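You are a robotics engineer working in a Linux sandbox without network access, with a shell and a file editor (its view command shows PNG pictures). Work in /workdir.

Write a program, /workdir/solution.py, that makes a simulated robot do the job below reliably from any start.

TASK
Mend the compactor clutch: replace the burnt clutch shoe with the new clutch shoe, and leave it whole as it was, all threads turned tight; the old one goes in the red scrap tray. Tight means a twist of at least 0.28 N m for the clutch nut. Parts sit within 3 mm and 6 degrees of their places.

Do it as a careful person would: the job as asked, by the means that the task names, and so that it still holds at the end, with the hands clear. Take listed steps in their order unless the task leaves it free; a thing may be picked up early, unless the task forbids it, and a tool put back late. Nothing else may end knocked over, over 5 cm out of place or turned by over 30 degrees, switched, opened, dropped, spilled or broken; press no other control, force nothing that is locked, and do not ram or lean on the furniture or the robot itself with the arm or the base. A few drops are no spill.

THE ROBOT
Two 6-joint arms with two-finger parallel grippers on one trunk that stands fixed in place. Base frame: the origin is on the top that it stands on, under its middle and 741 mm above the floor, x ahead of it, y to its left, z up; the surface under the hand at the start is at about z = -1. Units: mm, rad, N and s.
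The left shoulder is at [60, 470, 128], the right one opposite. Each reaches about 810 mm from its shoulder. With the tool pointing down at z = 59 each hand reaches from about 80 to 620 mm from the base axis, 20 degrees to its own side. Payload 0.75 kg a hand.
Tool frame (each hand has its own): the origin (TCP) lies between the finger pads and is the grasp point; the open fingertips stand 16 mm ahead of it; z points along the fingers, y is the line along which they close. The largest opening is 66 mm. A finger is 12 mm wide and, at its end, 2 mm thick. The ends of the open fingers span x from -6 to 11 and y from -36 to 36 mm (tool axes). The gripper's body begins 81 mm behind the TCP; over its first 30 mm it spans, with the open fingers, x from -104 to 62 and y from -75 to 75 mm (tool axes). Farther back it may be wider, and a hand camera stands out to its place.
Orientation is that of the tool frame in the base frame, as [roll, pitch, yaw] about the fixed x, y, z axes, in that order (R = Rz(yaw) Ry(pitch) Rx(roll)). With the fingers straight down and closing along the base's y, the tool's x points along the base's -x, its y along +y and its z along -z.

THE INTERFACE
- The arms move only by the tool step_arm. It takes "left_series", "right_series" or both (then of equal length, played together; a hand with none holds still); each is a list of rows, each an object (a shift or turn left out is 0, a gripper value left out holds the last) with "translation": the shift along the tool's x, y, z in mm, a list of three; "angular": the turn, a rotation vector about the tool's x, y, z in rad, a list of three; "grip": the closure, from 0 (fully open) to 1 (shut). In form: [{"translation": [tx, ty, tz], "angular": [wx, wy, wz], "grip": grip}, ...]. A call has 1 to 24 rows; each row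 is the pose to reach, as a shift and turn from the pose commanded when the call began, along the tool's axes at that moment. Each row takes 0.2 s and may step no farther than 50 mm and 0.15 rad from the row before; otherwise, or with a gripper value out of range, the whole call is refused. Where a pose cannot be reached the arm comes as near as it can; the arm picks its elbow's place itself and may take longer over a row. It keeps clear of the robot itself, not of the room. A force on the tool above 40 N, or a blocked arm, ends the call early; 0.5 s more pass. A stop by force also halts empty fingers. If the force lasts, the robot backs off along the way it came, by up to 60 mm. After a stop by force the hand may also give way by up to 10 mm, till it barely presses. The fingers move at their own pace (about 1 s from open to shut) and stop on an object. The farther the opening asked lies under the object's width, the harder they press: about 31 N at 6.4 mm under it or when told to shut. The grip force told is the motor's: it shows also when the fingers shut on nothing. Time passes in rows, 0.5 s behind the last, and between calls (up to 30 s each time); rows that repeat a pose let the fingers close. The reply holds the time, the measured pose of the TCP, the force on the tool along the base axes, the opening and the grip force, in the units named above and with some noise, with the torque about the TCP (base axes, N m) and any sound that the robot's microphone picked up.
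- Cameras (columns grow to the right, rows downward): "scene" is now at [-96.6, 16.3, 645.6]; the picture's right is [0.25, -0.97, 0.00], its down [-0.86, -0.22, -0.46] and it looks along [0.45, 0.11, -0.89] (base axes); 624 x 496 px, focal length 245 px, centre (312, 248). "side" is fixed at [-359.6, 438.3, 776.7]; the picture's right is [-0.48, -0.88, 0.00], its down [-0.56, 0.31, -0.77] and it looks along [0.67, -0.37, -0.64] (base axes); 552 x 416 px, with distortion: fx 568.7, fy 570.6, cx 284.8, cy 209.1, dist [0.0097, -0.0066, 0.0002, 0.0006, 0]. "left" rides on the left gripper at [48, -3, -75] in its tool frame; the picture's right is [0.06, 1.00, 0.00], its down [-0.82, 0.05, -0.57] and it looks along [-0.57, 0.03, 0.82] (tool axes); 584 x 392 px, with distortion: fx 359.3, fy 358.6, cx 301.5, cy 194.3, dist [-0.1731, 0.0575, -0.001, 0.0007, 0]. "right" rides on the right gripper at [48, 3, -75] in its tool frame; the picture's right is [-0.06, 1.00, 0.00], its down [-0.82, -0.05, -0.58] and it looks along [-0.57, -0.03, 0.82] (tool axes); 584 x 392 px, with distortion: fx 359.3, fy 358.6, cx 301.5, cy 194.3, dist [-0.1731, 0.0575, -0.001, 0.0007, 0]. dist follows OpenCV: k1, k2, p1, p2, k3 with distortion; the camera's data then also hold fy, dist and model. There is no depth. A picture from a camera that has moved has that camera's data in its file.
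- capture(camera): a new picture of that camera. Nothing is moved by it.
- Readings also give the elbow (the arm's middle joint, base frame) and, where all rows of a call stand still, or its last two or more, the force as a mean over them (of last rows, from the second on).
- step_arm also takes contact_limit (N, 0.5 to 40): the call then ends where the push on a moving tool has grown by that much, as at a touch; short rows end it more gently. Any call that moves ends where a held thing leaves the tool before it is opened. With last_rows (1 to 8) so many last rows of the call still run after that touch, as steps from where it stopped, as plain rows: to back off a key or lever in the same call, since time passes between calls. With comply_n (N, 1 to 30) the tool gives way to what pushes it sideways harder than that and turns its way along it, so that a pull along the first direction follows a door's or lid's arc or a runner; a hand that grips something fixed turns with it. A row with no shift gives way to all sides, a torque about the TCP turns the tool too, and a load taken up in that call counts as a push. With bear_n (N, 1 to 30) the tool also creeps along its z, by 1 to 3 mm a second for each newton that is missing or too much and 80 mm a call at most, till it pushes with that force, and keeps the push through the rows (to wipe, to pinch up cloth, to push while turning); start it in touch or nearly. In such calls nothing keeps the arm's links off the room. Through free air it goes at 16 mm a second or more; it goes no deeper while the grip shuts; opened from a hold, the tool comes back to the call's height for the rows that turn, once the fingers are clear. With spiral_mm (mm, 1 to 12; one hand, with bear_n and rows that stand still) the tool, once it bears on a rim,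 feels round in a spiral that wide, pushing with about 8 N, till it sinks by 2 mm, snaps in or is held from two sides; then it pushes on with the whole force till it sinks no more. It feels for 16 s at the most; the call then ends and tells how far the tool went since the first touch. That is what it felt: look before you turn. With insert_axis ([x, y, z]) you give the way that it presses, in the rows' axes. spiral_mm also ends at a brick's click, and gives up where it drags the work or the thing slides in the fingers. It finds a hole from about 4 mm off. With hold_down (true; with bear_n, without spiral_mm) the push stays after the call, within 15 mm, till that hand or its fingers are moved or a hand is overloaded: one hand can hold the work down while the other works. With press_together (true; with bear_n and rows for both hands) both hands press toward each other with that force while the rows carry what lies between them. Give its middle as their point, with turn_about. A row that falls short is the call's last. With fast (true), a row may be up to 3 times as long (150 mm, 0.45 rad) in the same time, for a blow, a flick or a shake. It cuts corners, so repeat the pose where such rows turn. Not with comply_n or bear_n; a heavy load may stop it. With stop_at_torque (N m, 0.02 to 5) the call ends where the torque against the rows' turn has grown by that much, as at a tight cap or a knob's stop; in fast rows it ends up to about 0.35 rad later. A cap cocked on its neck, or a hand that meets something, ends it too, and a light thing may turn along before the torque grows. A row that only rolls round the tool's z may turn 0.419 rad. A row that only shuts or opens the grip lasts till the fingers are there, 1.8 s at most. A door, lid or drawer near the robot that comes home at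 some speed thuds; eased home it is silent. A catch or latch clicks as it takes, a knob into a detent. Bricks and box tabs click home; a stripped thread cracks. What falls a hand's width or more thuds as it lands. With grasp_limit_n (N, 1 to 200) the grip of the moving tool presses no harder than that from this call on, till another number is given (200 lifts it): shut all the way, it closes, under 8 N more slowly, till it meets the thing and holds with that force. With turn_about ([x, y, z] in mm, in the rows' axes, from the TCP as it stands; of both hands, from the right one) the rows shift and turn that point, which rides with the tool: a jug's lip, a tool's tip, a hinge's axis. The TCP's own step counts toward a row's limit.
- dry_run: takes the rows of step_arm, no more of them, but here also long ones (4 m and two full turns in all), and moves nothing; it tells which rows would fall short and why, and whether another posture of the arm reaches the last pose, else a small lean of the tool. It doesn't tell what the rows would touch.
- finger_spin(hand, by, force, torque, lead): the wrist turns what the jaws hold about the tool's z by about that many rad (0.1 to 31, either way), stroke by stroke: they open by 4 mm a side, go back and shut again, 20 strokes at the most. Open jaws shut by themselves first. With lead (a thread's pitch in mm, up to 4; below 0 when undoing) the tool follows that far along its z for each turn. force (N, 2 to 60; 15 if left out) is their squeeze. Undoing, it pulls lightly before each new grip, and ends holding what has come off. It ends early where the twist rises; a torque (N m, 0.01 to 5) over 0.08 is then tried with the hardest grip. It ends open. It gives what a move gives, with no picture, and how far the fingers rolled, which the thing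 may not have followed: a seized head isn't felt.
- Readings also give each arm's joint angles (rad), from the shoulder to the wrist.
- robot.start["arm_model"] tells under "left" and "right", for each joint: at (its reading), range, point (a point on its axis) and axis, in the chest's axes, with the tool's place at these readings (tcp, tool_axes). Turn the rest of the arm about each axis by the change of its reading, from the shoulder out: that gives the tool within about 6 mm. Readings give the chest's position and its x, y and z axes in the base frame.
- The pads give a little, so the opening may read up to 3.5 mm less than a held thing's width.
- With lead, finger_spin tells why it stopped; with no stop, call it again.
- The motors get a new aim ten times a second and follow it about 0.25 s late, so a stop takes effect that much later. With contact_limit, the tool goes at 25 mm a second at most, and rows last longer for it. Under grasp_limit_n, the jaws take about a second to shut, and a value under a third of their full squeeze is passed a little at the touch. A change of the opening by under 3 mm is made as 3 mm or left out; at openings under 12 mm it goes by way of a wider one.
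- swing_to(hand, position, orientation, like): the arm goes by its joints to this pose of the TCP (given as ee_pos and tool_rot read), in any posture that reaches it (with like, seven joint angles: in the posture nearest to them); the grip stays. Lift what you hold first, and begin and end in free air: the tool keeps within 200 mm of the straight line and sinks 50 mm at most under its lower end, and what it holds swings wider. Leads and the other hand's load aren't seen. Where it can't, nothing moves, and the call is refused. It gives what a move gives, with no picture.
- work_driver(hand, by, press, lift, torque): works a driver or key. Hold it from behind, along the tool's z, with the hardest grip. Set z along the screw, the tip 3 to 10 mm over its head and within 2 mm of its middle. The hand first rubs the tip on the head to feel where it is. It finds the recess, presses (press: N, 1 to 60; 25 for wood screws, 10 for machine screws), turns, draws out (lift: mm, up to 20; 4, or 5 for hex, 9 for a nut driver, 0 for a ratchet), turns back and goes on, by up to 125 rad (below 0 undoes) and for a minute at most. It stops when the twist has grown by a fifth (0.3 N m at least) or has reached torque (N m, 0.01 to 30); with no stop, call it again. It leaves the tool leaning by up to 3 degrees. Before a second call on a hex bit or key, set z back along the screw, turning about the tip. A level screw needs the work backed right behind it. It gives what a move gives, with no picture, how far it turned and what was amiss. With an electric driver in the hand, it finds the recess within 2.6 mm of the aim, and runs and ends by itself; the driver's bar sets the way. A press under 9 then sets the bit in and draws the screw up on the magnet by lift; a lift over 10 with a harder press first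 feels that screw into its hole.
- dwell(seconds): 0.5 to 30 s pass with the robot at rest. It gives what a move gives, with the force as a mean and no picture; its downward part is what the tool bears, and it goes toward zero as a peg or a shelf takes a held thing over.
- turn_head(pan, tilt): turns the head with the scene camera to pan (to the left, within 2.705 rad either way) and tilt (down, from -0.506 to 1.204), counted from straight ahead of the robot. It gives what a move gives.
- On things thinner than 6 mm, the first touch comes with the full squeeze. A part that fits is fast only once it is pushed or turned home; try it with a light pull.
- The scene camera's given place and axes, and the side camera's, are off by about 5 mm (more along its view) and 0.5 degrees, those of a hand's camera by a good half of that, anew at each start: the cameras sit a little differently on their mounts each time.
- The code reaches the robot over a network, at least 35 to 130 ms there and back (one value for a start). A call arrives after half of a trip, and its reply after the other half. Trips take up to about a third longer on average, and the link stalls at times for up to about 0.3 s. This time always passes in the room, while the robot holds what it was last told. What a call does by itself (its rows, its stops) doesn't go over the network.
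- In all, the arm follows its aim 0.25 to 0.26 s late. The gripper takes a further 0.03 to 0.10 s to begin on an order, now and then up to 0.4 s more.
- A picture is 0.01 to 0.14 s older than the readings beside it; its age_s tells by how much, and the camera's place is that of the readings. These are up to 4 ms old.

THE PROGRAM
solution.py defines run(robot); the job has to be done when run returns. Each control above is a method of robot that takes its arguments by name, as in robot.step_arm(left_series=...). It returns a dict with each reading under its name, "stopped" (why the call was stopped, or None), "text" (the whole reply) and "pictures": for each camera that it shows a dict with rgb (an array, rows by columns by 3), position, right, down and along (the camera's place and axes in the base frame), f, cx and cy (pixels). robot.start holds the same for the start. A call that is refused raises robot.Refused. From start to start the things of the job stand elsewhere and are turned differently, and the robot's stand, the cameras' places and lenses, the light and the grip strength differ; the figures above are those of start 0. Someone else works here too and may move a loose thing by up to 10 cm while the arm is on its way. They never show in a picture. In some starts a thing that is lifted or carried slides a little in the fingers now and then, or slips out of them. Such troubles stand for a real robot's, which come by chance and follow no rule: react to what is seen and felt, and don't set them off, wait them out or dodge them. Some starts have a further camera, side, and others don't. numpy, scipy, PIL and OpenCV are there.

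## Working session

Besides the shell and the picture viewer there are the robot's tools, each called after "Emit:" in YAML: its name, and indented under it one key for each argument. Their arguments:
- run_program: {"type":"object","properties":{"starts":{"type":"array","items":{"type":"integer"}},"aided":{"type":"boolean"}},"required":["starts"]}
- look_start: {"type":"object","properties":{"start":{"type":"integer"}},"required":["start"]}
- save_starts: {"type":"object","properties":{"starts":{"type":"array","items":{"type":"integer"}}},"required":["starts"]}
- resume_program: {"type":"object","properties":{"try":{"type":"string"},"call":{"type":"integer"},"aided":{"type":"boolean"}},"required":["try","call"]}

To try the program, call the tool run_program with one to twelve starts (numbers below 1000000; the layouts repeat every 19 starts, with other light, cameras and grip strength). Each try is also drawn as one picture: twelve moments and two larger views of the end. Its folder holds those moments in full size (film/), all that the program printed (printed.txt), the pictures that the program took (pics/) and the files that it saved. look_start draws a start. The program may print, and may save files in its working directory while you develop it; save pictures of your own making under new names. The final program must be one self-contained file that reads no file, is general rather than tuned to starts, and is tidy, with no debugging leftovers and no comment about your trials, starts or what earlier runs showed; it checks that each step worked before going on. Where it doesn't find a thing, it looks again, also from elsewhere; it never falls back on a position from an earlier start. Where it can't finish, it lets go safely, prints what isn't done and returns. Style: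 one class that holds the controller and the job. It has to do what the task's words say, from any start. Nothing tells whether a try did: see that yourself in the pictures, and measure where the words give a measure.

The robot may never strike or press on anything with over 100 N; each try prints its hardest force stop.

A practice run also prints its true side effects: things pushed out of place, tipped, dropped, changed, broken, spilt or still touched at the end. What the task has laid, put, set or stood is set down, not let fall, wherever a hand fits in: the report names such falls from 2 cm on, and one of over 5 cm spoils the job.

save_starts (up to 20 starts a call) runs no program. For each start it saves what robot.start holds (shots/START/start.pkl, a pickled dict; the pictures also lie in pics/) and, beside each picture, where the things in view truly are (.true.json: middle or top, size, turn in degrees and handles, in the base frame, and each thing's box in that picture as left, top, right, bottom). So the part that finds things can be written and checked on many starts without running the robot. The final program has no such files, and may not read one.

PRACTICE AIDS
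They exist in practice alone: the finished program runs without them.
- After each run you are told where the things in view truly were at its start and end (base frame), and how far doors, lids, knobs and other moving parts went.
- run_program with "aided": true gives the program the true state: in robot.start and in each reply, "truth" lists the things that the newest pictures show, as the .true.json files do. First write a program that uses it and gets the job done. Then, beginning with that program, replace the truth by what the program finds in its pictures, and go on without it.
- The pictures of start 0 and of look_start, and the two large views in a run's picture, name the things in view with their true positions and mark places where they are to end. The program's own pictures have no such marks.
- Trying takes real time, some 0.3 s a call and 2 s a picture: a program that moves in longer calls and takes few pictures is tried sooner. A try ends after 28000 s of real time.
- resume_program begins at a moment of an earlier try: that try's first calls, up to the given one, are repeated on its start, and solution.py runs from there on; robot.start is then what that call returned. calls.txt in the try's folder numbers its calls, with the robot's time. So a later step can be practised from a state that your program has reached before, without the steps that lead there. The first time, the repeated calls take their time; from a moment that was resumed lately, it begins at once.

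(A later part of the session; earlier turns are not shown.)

```bash
cd /workdir && ls && wc -l src/*.py && cat build.sh
```

```text
build.sh
dev
old
pics
runs
shots
solution.py
src
start0
tools
view
   55 src/a_head.py
  432 src/b_geom.py
  196 src/c_models.py
  303 src/d_ctrl.py
  375 src/e_look.py
  365 src/f_hand.py
   32 src/g_job.py
    4 src/z_run.py
 1762 total
#!/bin/bash
# ./build.sh -> clean solution ; ./build.sh dev/x.py -> dev build
cd /workdir
if [ -n "$1" ]; then cat src/[a-y]_*.py dev/dev.py "$@" > solution.py; else cat src/[a-z]_*.py > solution.py; fi
python3 -m py_compile solution.py && rm -rf __pycache__
```

```bash
cd /workdir && cat src/a_head.py src/b_geom.py
```

```text
"""Replace the burnt shoe of a compactor clutch.

The robot takes the stack apart (nut, washer, sheave, drum, cover), parks the parts on the table,
swaps the shoe and builds the stack up again. Where one arm cannot reach both ends of a part's
way, it leaves the part on the table for the other. Every pose comes from fitting the parts' edges
in the hand cameras' pictures; the same fits calibrate the arms, whose readings are off by some
degrees. Units are mm, rad, N and N m.
"""
from itertools import product
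from types import SimpleNamespace

import cv2
import numpy as np
from scipy.ndimage import maximum_filter
from scipy.optimize import least_squares
from scipy.spatial.transform import Rotation

UP = np.array([0.0, 0.0, 1.0])

# The arms.
TICK = 2 * np.pi / 4096                                       # resolution of the joint readings
FRICTION = np.array([5, 11, 7.5, 2.5, 2, 5]) * 1e-3           # lag of a moving joint behind its aim
JITTER = np.array([1.8, 1.3, 3.5, 1.6, 3.2, 3]) * 1e-3        # scatter of where it comes to rest
GIVE = np.array([0, 4.5, 4.0, 0, 0, 0]) * 1e-6                # a joint's sag for each N mm of load
JOINT_DOUBT = np.radians([2.0, 0.7, 0.9, 2.5, 2.5, 2.5])      # how far a joint's reading may be off
WRIST = np.array([0.0, 0.0, -200.0])                          # in the tool's frame
LIMB = 303.0                                                  # length of the upper arm and of the forearm
MAST = np.array([-15.0, 0.0, 0.0])                            # foot of the scene camera's mast
ROLL = 2.85                                                   # usable roll of the wrist, either way
TIPPING = np.radians(56)                                      # the hand's farthest sideways lean over the table
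LEAN_STEP = 0.22                                              # between the leans that are tried for a grip
OPEN = 66.0
FINGERTIP = 16.0                                              # ahead of the TCP
TIP_ROOM = 1.4                                                # left under the fingertips
# A finger's corners, y counted from its pad: the tip's two, then points on its long edges.
FINGER = np.array([[8.26, -0.1, 16], [-1.27, -0.13, 16], [-23.83, 6.27, -45],
                   [8.69, 2.43, 15], [15.65, 17.91, -20]])

# The pictures.
EDGE_NOISE = 1.0                                              # px, generous as neighbours err alike
EDGE_BLUR = 2.2                                               # px, how far an edge is felt in a search
LIKELIER = 1.12                                               # how much better a rival has to fit than the likeliest
CELL = 4.0                                                    # of the table's plan
PLAN = np.dstack(np.meshgrid(np.arange(-200, 800, CELL), np.arange(-700, 700, CELL)))

# The job; heights count from the table.
SEAT, TABLE, TRAY = "on the clutch", "on the table", "in the scrap tray"
PLATE_HALF, PLATE_TOP = np.array([65.0, 55.0]), 10.8
TRAY_HALF, TRAY_FLOOR, TRAY_RIM = np.array([80.0, 60.0]), 4.0, 35.0
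HUB_TOP, PIN_TOP, SHAFT_TOP = 46.0, 60.5, 128.9
SHOE_MIDDLE = 38.4                                            # from the shaft's axis
SHOE_HOLES = [(-1.25, 15.05), (-1.25, -15.05)]
ASKEW = 0.08                                                  # a part tilted by more doesn't lie flat
PITCH = 1.75
TIGHT, AMPLE = 0.28, 0.34                                     # the nut's twist: what is needed, what is aimed at

# ---------------------------------------------------------------- poses (4 x 4 matrices)

def pose(shift=(0, 0, 0), turn=(0, 0, 0)):
    """The pose with this shift and this rotation vector."""
    T = np.eye(4)
    T[:3, :3] = cv2.Rodrigues(np.array(turn, float))[0]
    T[:3, 3] = shift
    return T


def inverse(T):
    I = np.eye(4)
    I[:3, :3] = T[:3, :3].T
    I[:3, 3] = -T[:3, :3].T @ T[:3, 3]
    return I


def apply(T, points):
    return np.asarray(points, float) @ T[:3, :3].T + T[:3, 3]


def turn_of(T):
    return Rotation.from_matrix(T[:3, :3]).as_rotvec()


def twist_of(T):
    """Shift and rotation vector of a pose as six numbers."""
    return np.r_[T[:3, 3], turn_of(T)]


def yaw_of(T):
    return np.arctan2(T[1, 0], T[0, 0])


def tilt_of(T):
    return np.arccos(np.clip(T[2, 2], -1, 1))


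def turn_between(a, b):
    """The least rotation vector that takes one direction to another."""
    axis = np.cross(a, b) + [1e-9, 0, 0]
    return axis / np.linalg.norm(axis) * np.arctan2(np.linalg.norm(axis), a @ b)


def wrap(angle, period=2 * np.pi):
    return (angle + period / 2) % period - period / 2


def heading(angle):
    return np.array([np.cos(angle), np.sin(angle), 0.0])


def upright(place, yaw=0.0):
    return pose(place, (0, 0, yaw))


def downward(place, yaw):
    """Tool pose with the fingers straight down and the camera looking along this yaw."""
    return upright(place, yaw) @ np.diag([-1.0, 1.0, -1.0, 1.0])


def raised(T, height):
    return pose(UP * height) @ T


def apart(places, place):
    """Level distance."""
    return np.linalg.norm(np.asarray(places)[..., :2] - place[:2], axis=-1)


def within(T, half, places):
    """Which places lie in the level rectangle with these half sides about the pose."""
    return (np.abs((places[..., :2] - T[:2, 3]) @ T[:2, :2]) < half).all(-1)


def excess(value):
    return np.maximum(value, 0)


def varied(thing, **changes):
    return SimpleNamespace(**{**vars(thing), **changes})


def skirting(poses, post, radius):
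    """The poses of a way, pushed out of a circle about a post as far as the way's ends allow."""
    places = np.array(poses)[:, :3, 3]
    distances = apart(places, post)
    least = np.min([distances[k] + 0.7 * apart(places, places[k]) for k in (0, -1)], axis=0).clip(max=radius)
    shifts = (places - post) * [1, 1, 0] * (excess(least - distances) / (distances + 1e-9))[:, None]
    return [pose(shift) @ T for shift, T in zip(shifts, poses)]


def between(A, B, share):
    T = A @ pose(turn=turn_of(inverse(A) @ B) * share)
    T[:3, 3] = A[:3, 3] + (B[:3, 3] - A[:3, 3]) * share
    return T


# ---------------------------------------------------------------- arm kinematics

def forward(arm, q):
    """Tool pose at joint angles q, and its Jacobian (shift over turn)."""
    T = np.eye(4)
    points, axes = [], []
    for point, axis, angle in zip(arm.points, arm.axes, q):
        points.append(T[:3, :3] @ point + T[:3, 3])
        axes.append(T[:3, :3] @ axis)
        step = pose(turn=axis * angle)
        step[:3, 3] = point - step[:3, :3] @ point
        T = T @ step
    T = T @ arm.home
    axes = np.array(axes)
    return T, np.vstack([np.cross(axes, T[:3, 3] - np.array(points)).T, axes.T])


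def backward(arm, goal, q):
    """Joint angles near q that give the pose, or None if there are none."""
    weight = np.array([1, 1, 1, 200, 200, 200.0])
    q = np.array(q, float)
    for _ in range(40):
        T, J = forward(arm, q)
        error = np.r_[goal[:3, 3] - T[:3, 3], turn_of(goal @ inverse(T))] * weight
        if np.linalg.norm(error) < 0.005:
            return q
        J = J * weight[:, None]
        step = np.linalg.solve(J.T @ J + np.eye(6), J.T @ error)
        q += step / max(1.0, np.abs(step).max() / 0.4)
    return None


# ---------------------------------------------------------------- pictures

def view_of(picture):
    """A picture made ready for searching."""
    smooth = cv2.GaussianBlur(np.asarray(picture["rgb"], np.float32), (0, 0), 0.7)
    faint = 2.5 * max(1.0, np.median(np.linalg.norm(smooth[:, 1:] - smooth[:, :-1], axis=2)))
    clear = np.zeros(smooth.shape[:2], np.uint8)
    clear[4:-4, 4:-4] = 1
    return SimpleNamespace(
        smooth=smooth, faint=faint, field=edge_field(smooth, faint, EDGE_BLUR), clear=clear,
        camera=camera_pose(picture), focus=np.array([picture["f"], picture.get("fy", picture["f"])]),
        centre=np.array([picture["cx"], picture["cy"]]), dist=picture.get("dist", np.zeros(5)))


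def edge_field(image, faint, blur):
    """Per pixel the doubled direction of the nearby edges, of length 1 on a clear edge."""
    dx = cv2.Sobel(image, cv2.CV_32F, 1, 0) / 8
    dy = cv2.Sobel(image, cv2.CV_32F, 0, 1) / 8
    xx, yy, xy = (cv2.GaussianBlur((a * b).sum(2), (0, 0), blur) for a, b in ((dx, dx), (dy, dy), (dx, dy)))
    return np.float32(np.dstack([xx - yy, 2 * xy]) / (xx + yy + 3.7 * faint ** 2 / blur)[..., None])


def camera_pose(picture):
    T = np.eye(4)
    axes = np.array([picture["right"], picture["down"], picture["along"]], float).T
    T[:3, :3] = Rotation.from_matrix(axes).as_matrix()
    T[:3, 3] = picture["position"]
    return T


def project(view, points):
    """Pixels of points that are given in the camera's frame."""
    depth = np.maximum(points[..., 2], 1.0)
    x, y = points[..., 0] / depth, points[..., 1] / depth
    k1, k2, p1, p2, k3 = view.dist
    r2 = np.minimum(x * x + y * y, 4.0)
    gain = 1 + r2 * (k1 + r2 * (k2 + r2 * k3))
    u = x * gain + 2 * p1 * x * y + p2 * (r2 + 2 * x * x)
    v = y * gain + 2 * p2 * x * y + p1 * (r2 + 2 * y * y)
    return np.stack([u, v], -1) * view.focus + view.centre


def sample(image, pixels):
    """Interpolated values of the image at an array of pixels."""
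    flat = np.asarray(pixels, np.float32).reshape(-1, 2)
    rows = np.resize(flat, ((len(flat) + 999) // 1000 + 1, 1000, 2))
    values = cv2.remap(image, rows, None, cv2.INTER_LINEAR, borderMode=cv2.BORDER_REPLICATE)
    return values.reshape(-1, *image.shape[2:])[:len(flat)].reshape(*pixels.shape[:-1], *image.shape[2:])


def in_sight(view, pixels):
    """Which pixels lie in the picture and are not masked."""
    height, width = view.clear.shape
    u = np.clip(np.round(pixels[..., 0]), 0, width - 1).astype(int)
    v = np.clip(np.round(pixels[..., 1]), 0, height - 1).astype(int)
    return view.clear[v, u] > 0


def colours_at(view, places, z):
    """The picture's colours at level places, and which of them are in sight."""
    points = np.concatenate([places[..., :2], np.full((*places.shape[:-1], 1), z)], -1)
    seen = apply(inverse(view.camera), points)
    pixels = project(view, seen)
    return sample(view.smooth, pixels), in_sight(view, pixels) & (seen[..., 2] > 20)


def kinds_at(view, z):
    """The table's plan at the level z, sorted by colour. Colours count relative to the table's own."""
    colours, shown = colours_at(view, PLAN, z)
    middle = shown & (apart(PLAN, np.array([200, 0])) < 280)
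    tint = np.log((colours + 8) / (np.median(colours[middle], axis=0) + 8))
    red, green, blue = np.moveaxis(tint, -1, 0)
    return SimpleNamespace(
        bare=shown & (tint.std(-1) < 0.055) & (np.abs(green) < 0.5),
        red=shown & (red - green > 0.65), dark=shown & (red < -0.3) & (red - green < 0.45),
        yellow=shown & (green - blue > 0.35) & (red - green < 0.55) & (green > -0.3))


def share_around(mask, inner, outer):
    """For each cell of the plan, the share of a ring around it that the mask covers."""
    span = np.arange(-(outer // CELL), outer // CELL + 1) * CELL
    radius = np.hypot(*np.meshgrid(span, span))
    kernel = np.float32((radius >= inner) & (radius <= outer))
    return cv2.filter2D(np.float32(mask), -1, kernel / kernel.sum())


def peaks(score, size, least, count):
    """Indices of the few highest scores that lie more than size cells apart."""
    score, found = score.copy(), []
    while len(found) < count and score.max() > least:
        row, column = np.unravel_index(score.argmax(), score.shape)
        score[max(row - size, 0):row + size + 1, max(column - size, 0):column + size + 1] = least
        found.append((row, column))
    return found


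def room_in(mask):
    """For each cell of the plan, how far it lies inside the mask."""
    return cv2.distanceTransform(np.uint8(mask), cv2.DIST_L2, 5) * CELL


def relief(mask, eye):
    """How high things can be that cover the mask as seen from the eye, if their fronts lean back a little."""
    def covered(places):
        return sample(np.float32(mask), (places - PLAN[0, 0]) / CELL) > 0.5

    outward = PLAN - eye[:2]
    direction = outward / np.linalg.norm(outward, axis=-1, keepdims=True)
    heights, solid = 25.0 * mask, mask
    for z in range(10, 260, 10):
        solid = solid & covered(PLAN + outward * z / (eye[2] - z)) & covered(PLAN - direction * z / 2)
        heights += 10 * solid
    return heights


# ---------------------------------------------------------------- edge models

def ring(radius, z, side="all", centre=(0, 0), half=np.pi):
    """A level circle or arc; side tells whether its near part, its far part or all of it shows."""
    count = int(np.clip(radius * half, 28, 130))
    angle = ((np.arange(count) + 0.5) / count * 2 - 1) * half
    out = np.c_[np.cos(angle), np.sin(angle), np.zeros(count)]
    facing = {"near": 1, "far": -1, "all": 0}[side]
    return out * radius + [*centre, z], np.cross(UP, out), out * facing


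def line(start, end, count, facing=(0, 0, 0)):
    """A straight edge that shows from the side that it is facing."""
    start, end = np.array(start, float), np.array(end, float)
    points = start + (end - start) * ((np.arange(count) + 0.5) / count)[:, None]
    along = (end - start) / np.linalg.norm(end - start)
    return points, np.tile(along, (count, 1)), np.tile(np.array(facing, float), (count, 1))


def shape(edges, solids=(), screens=()):
    """Edges, and upright cylinders (x, y, radius, bottom, top) that may hide them: its own and the room's."""
    points, tangents, facing = (np.concatenate(column) for column in zip(*edges))
    return SimpleNamespace(points=points, tangents=tangents, facing=facing, solids=list(solids), screens=screens)


def moved_edges(T, model):
    return apply(T, model.points), model.tangents @ T[:3, :3].T, model.facing @ T[:3, :3].T


def moved_solids(T, solids):
    """Upright cylinders that stand for the moved ones, also where those are tilted."""
    slant, moved = excess(np.sin(tilt_of(T)) - 0.05), []
    for x, y, radius, bottom, top in solids:
        axis = apply(T, [[x, y, bottom], [x, y, top]])
        moved.append((*axis.mean(0)[:2], np.hypot(radius, slant * (top - bottom) / 2),
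                      axis[:, 2].min() - radius * slant, axis[:, 2].max() + radius * slant))
    return moved


def hidden(points, eye, solids):
    """Which points are behind one of the cylinders as seen from the eye."""
    sight = eye - points
    rise = np.where(np.abs(sight[:, 2]) < 1e-6, 1e-6, sight[:, 2])
    behind = np.zeros(len(points), bool)
    for x, y, radius, bottom, top in solids:
        ends = np.clip((np.array([[bottom + 0.3], [top - 0.3]]) - points[:, 2]) / rise, 0, 1)
        first, last = ends.min(0), ends.max(0)
        offset = points[:, :2] - [x, y]
        nearest = -(offset * sight[:, :2]).sum(1) / ((sight[:, :2] ** 2).sum(1) + 1e-9)
        nearest = np.clip(nearest, first, last)[:, None]
        behind |= (last > first) & (np.linalg.norm(offset + sight[:, :2] * nearest, axis=1) < radius - 0.4)
    return behind


def outline(view, model, seen):
    """The model's visible edge points with their pixels and normals; seen is its pose in the camera."""
    eye = inverse(seen)[:3, 3]
    shows = ((eye - model.points) * model.facing).sum(1) >= 0
    shows &= ~hidden(model.points, eye, model.solids)
    shows &= ~hidden(apply(view.camera @ seen, model.points), view.camera[:3, 3], model.screens)
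    pixels = project(view, apply(seen, model.points))
    along = project(view, apply(seen, model.points + 0.1 * model.tangents)) - pixels
    normals = along[:, ::-1] * [-1, 1] / (np.linalg.norm(along, axis=1, keepdims=True) + 1e-9)
    cells = np.floor(pixels[shows] / 2.5) @ [1, 1e4]
    shows = np.flatnonzero(shows)[np.sort(np.unique(cells, return_index=True)[1])]       # crowded ones count once
    return model.points[shows], pixels[shows], normals[shows]


def nearest_edges(view, pixels, normals, reach):
    """For each pixel the offset along its normal to the likeliest edge, and whether there is one."""
    steps = np.arange(-reach - 1, reach + 1.01, 0.5)
    across = pixels[:, None] + normals[:, None] * steps[:, None]
    along = (normals[:, ::-1] * [-1.3, 1.3])[:, None]
    profile = sum(sample(view.smooth, across + k * along) for k in (-1, 0, 1)) / 3
    slope = np.linalg.norm(profile[:, 2:] - profile[:, :-2], axis=2)
    middle, steps = slope[:, 1:-1], steps[2:-2]
    peak = (middle >= slope[:, 2:]) & (middle > slope[:, :-2]) & (middle > view.faint)
    merit = np.where(peak, np.sqrt(middle) * np.exp(-(steps / reach) ** 2), 0)
    best, rows = merit.argmax(1), np.arange(len(pixels))
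    before, here, after = (slope[rows, best + k] for k in range(3))
    offset = steps[best] + 0.25 * (before - after) / np.minimum(before - 2 * here + after, -1e-6)
    return offset, merit.max(1) > 0


def fit_edges(view, model, guess, spread, reaches=(7, 5, 3, 2), pivot=(0, 0, 0)):
    """Refine a model's pose in the camera. spread is the doubt in its six coordinates about the pivot."""
    about = pose(pivot)
    spread = np.array(spread, float)

    def seen_at(x):
        return guess @ about @ pose(x[:3], x[3:]) @ inverse(about)

    x = np.zeros(6)
    fit = SimpleNamespace(seen=guess, support=0.0, count=0, doubt=np.diag(spread ** 2))
    for reach in reaches:
        points, pixels, normals = outline(view, model, seen_at(x))
        shown = in_sight(view, pixels)
        if shown.sum() < 12:
            return fit
        offset, found = nearest_edges(view, pixels[shown], normals[shown], reach)
        points, normals = points[shown][found], normals[shown][found]
        targets = pixels[shown][found] + normals * offset[found, None]

        def misses(x):
            return ((project(view, apply(seen_at(x), points)) - targets) * normals).sum(1)

        for _ in range(4):
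            miss = misses(x)
            J = np.array([(misses(x + d) - miss) / d.sum() for d in np.diag([.01] * 3 + [1e-4] * 3)]).T
            weight = 1 / (1 + (miss / (reach / 4)) ** 2) / EDGE_NOISE ** 2
            information = J.T @ (J * weight[:, None]) + np.diag(spread ** -2)
            x = x - np.linalg.solve(information, J.T @ (weight * miss) + x / spread ** 2)
        count = int((np.abs(misses(x)) < max(0.9, 0.3 * view.focus[0] / apply(guess, pivot)[2])).sum())
        fit = SimpleNamespace(seen=seen_at(x), support=count / shown.sum(), count=count,
                              doubt=np.linalg.inv(information))
    return fit


def edge_scores(view, model, guess, shifts):
    """How well the model's edges run along the picture's, at each of the shifts (in its own frame)."""
    points, _, normals = outline(view, model, guess)
    thin = max(1, len(points) // 70)
    points, normals = points[::thin], normals[::thin]
    doubled = np.c_[normals[:, 0] ** 2 - normals[:, 1] ** 2, 2 * normals[:, 0] * normals[:, 1]]
    pixels = project(view, np.float32(apply(guess, points)) + np.float32(shifts @ guess[:3, :3].T)[:, None])
    found = sample(np.dstack([view.field, np.ones_like(view.clear)]) * view.clear[..., None], pixels)
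    return np.einsum("spk,pk->s", found[..., :2], doubled) / np.maximum(found[..., 2].sum(1), 0.6 * len(points) + 1)


def best_places(places, scores, spacing, count):
    """Indices of the few best places that lie apart."""
    best = []
    for _ in range(count):
        best.append(scores.argmax())
        scores = np.where(apart(places, places[best[-1]]) < spacing, -1, scores)
    return best


def scan_edges(view, model, guess, shifts):
    """The model's best few poses among the shifts."""
    spacing = 3 * EDGE_BLUR * guess[2, 3] / view.focus[0]
    return [guess @ pose(shifts[k]) for k in best_places(shifts, edge_scores(view, model, guess, shifts), spacing, 3)]


def grid(radius, step, levels=(0,)):
    """Level shifts within a radius, at each of the heights."""
    span = np.arange(-(radius // step), radius // step + 1) * step
    shifts = np.array(np.meshgrid(span, span, levels), float).reshape(3, -1).T
    return shifts[np.hypot(shifts[:, 0], shifts[:, 1]) <= radius]


# ---------------------------------------------------------------- the hand

def hand_points(gap):
    """Points on the outside of the fingers, the camera and the gripper's body, in the tool's frame."""
    fingers = [(x, side * (gap / 2 + 2.4 + 0.44 * up), FINGERTIP - up)
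               for up in range(0, 100, 15) for side in (1, -1) for x in (-1.3 - 0.37 * up, 8.3 + 0.2 * up)]
    camera = [(x, y, -62) for x in (35, 65) for y in (-22, 0, 22)]
    body = [(x, y, -81) for x in np.linspace(-104, 62, 8) for y in np.linspace(-75, 75, 7)]
    wrist = [(x, y, z) for x in (-45, 0, 45) for y in (-45, 0, 45) for z in (-140, -200)]
    return np.array(fingers + camera + body + wrist)


def finger_edges(gap):
    """The fingers' outlines in the tool's frame."""
    edges = []
    for side in (1, -1):
        near, far, inner, heel, outer = (FINGER + [0, gap / 2, 0]) * [1, side, 1]
        edges += [line(0.85 * near + 0.15 * far, 0.15 * near + 0.85 * far, 14),
                  line(0.97 * far + 0.03 * inner, inner, 30), line(0.97 * heel + 0.03 * outer, outer, 25)]
    return shape(edges)


def mask_fingers(view, mount, gap):
    """Take the fingers out of the part of the picture that is searched."""
    cover = np.zeros_like(view.clear)
    height, width = cover.shape
    for side in (1, -1):
        near, far, inner, heel, outer = (FINGER + [0, gap / 2, 0]) * [1, side, 1]
        corners = [outer, heel, near, far, (far + inner) / 2, inner, inner + 0.15 * (inner - far)]
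        pixels = project(view, apply(inverse(mount), corners))
        border = width * (1 + 3 * side)
        rest = [[pixels[-1, 0], 2 * height], [border, 2 * height], [border, pixels[0, 1] - 30]]
        cv2.fillPoly(cover, [np.round(np.vstack([pixels, rest])).astype(np.int32)], 1)
    view.clear[cv2.dilate(cover, np.ones((7, 7), np.uint8)) > 0] = 0
```

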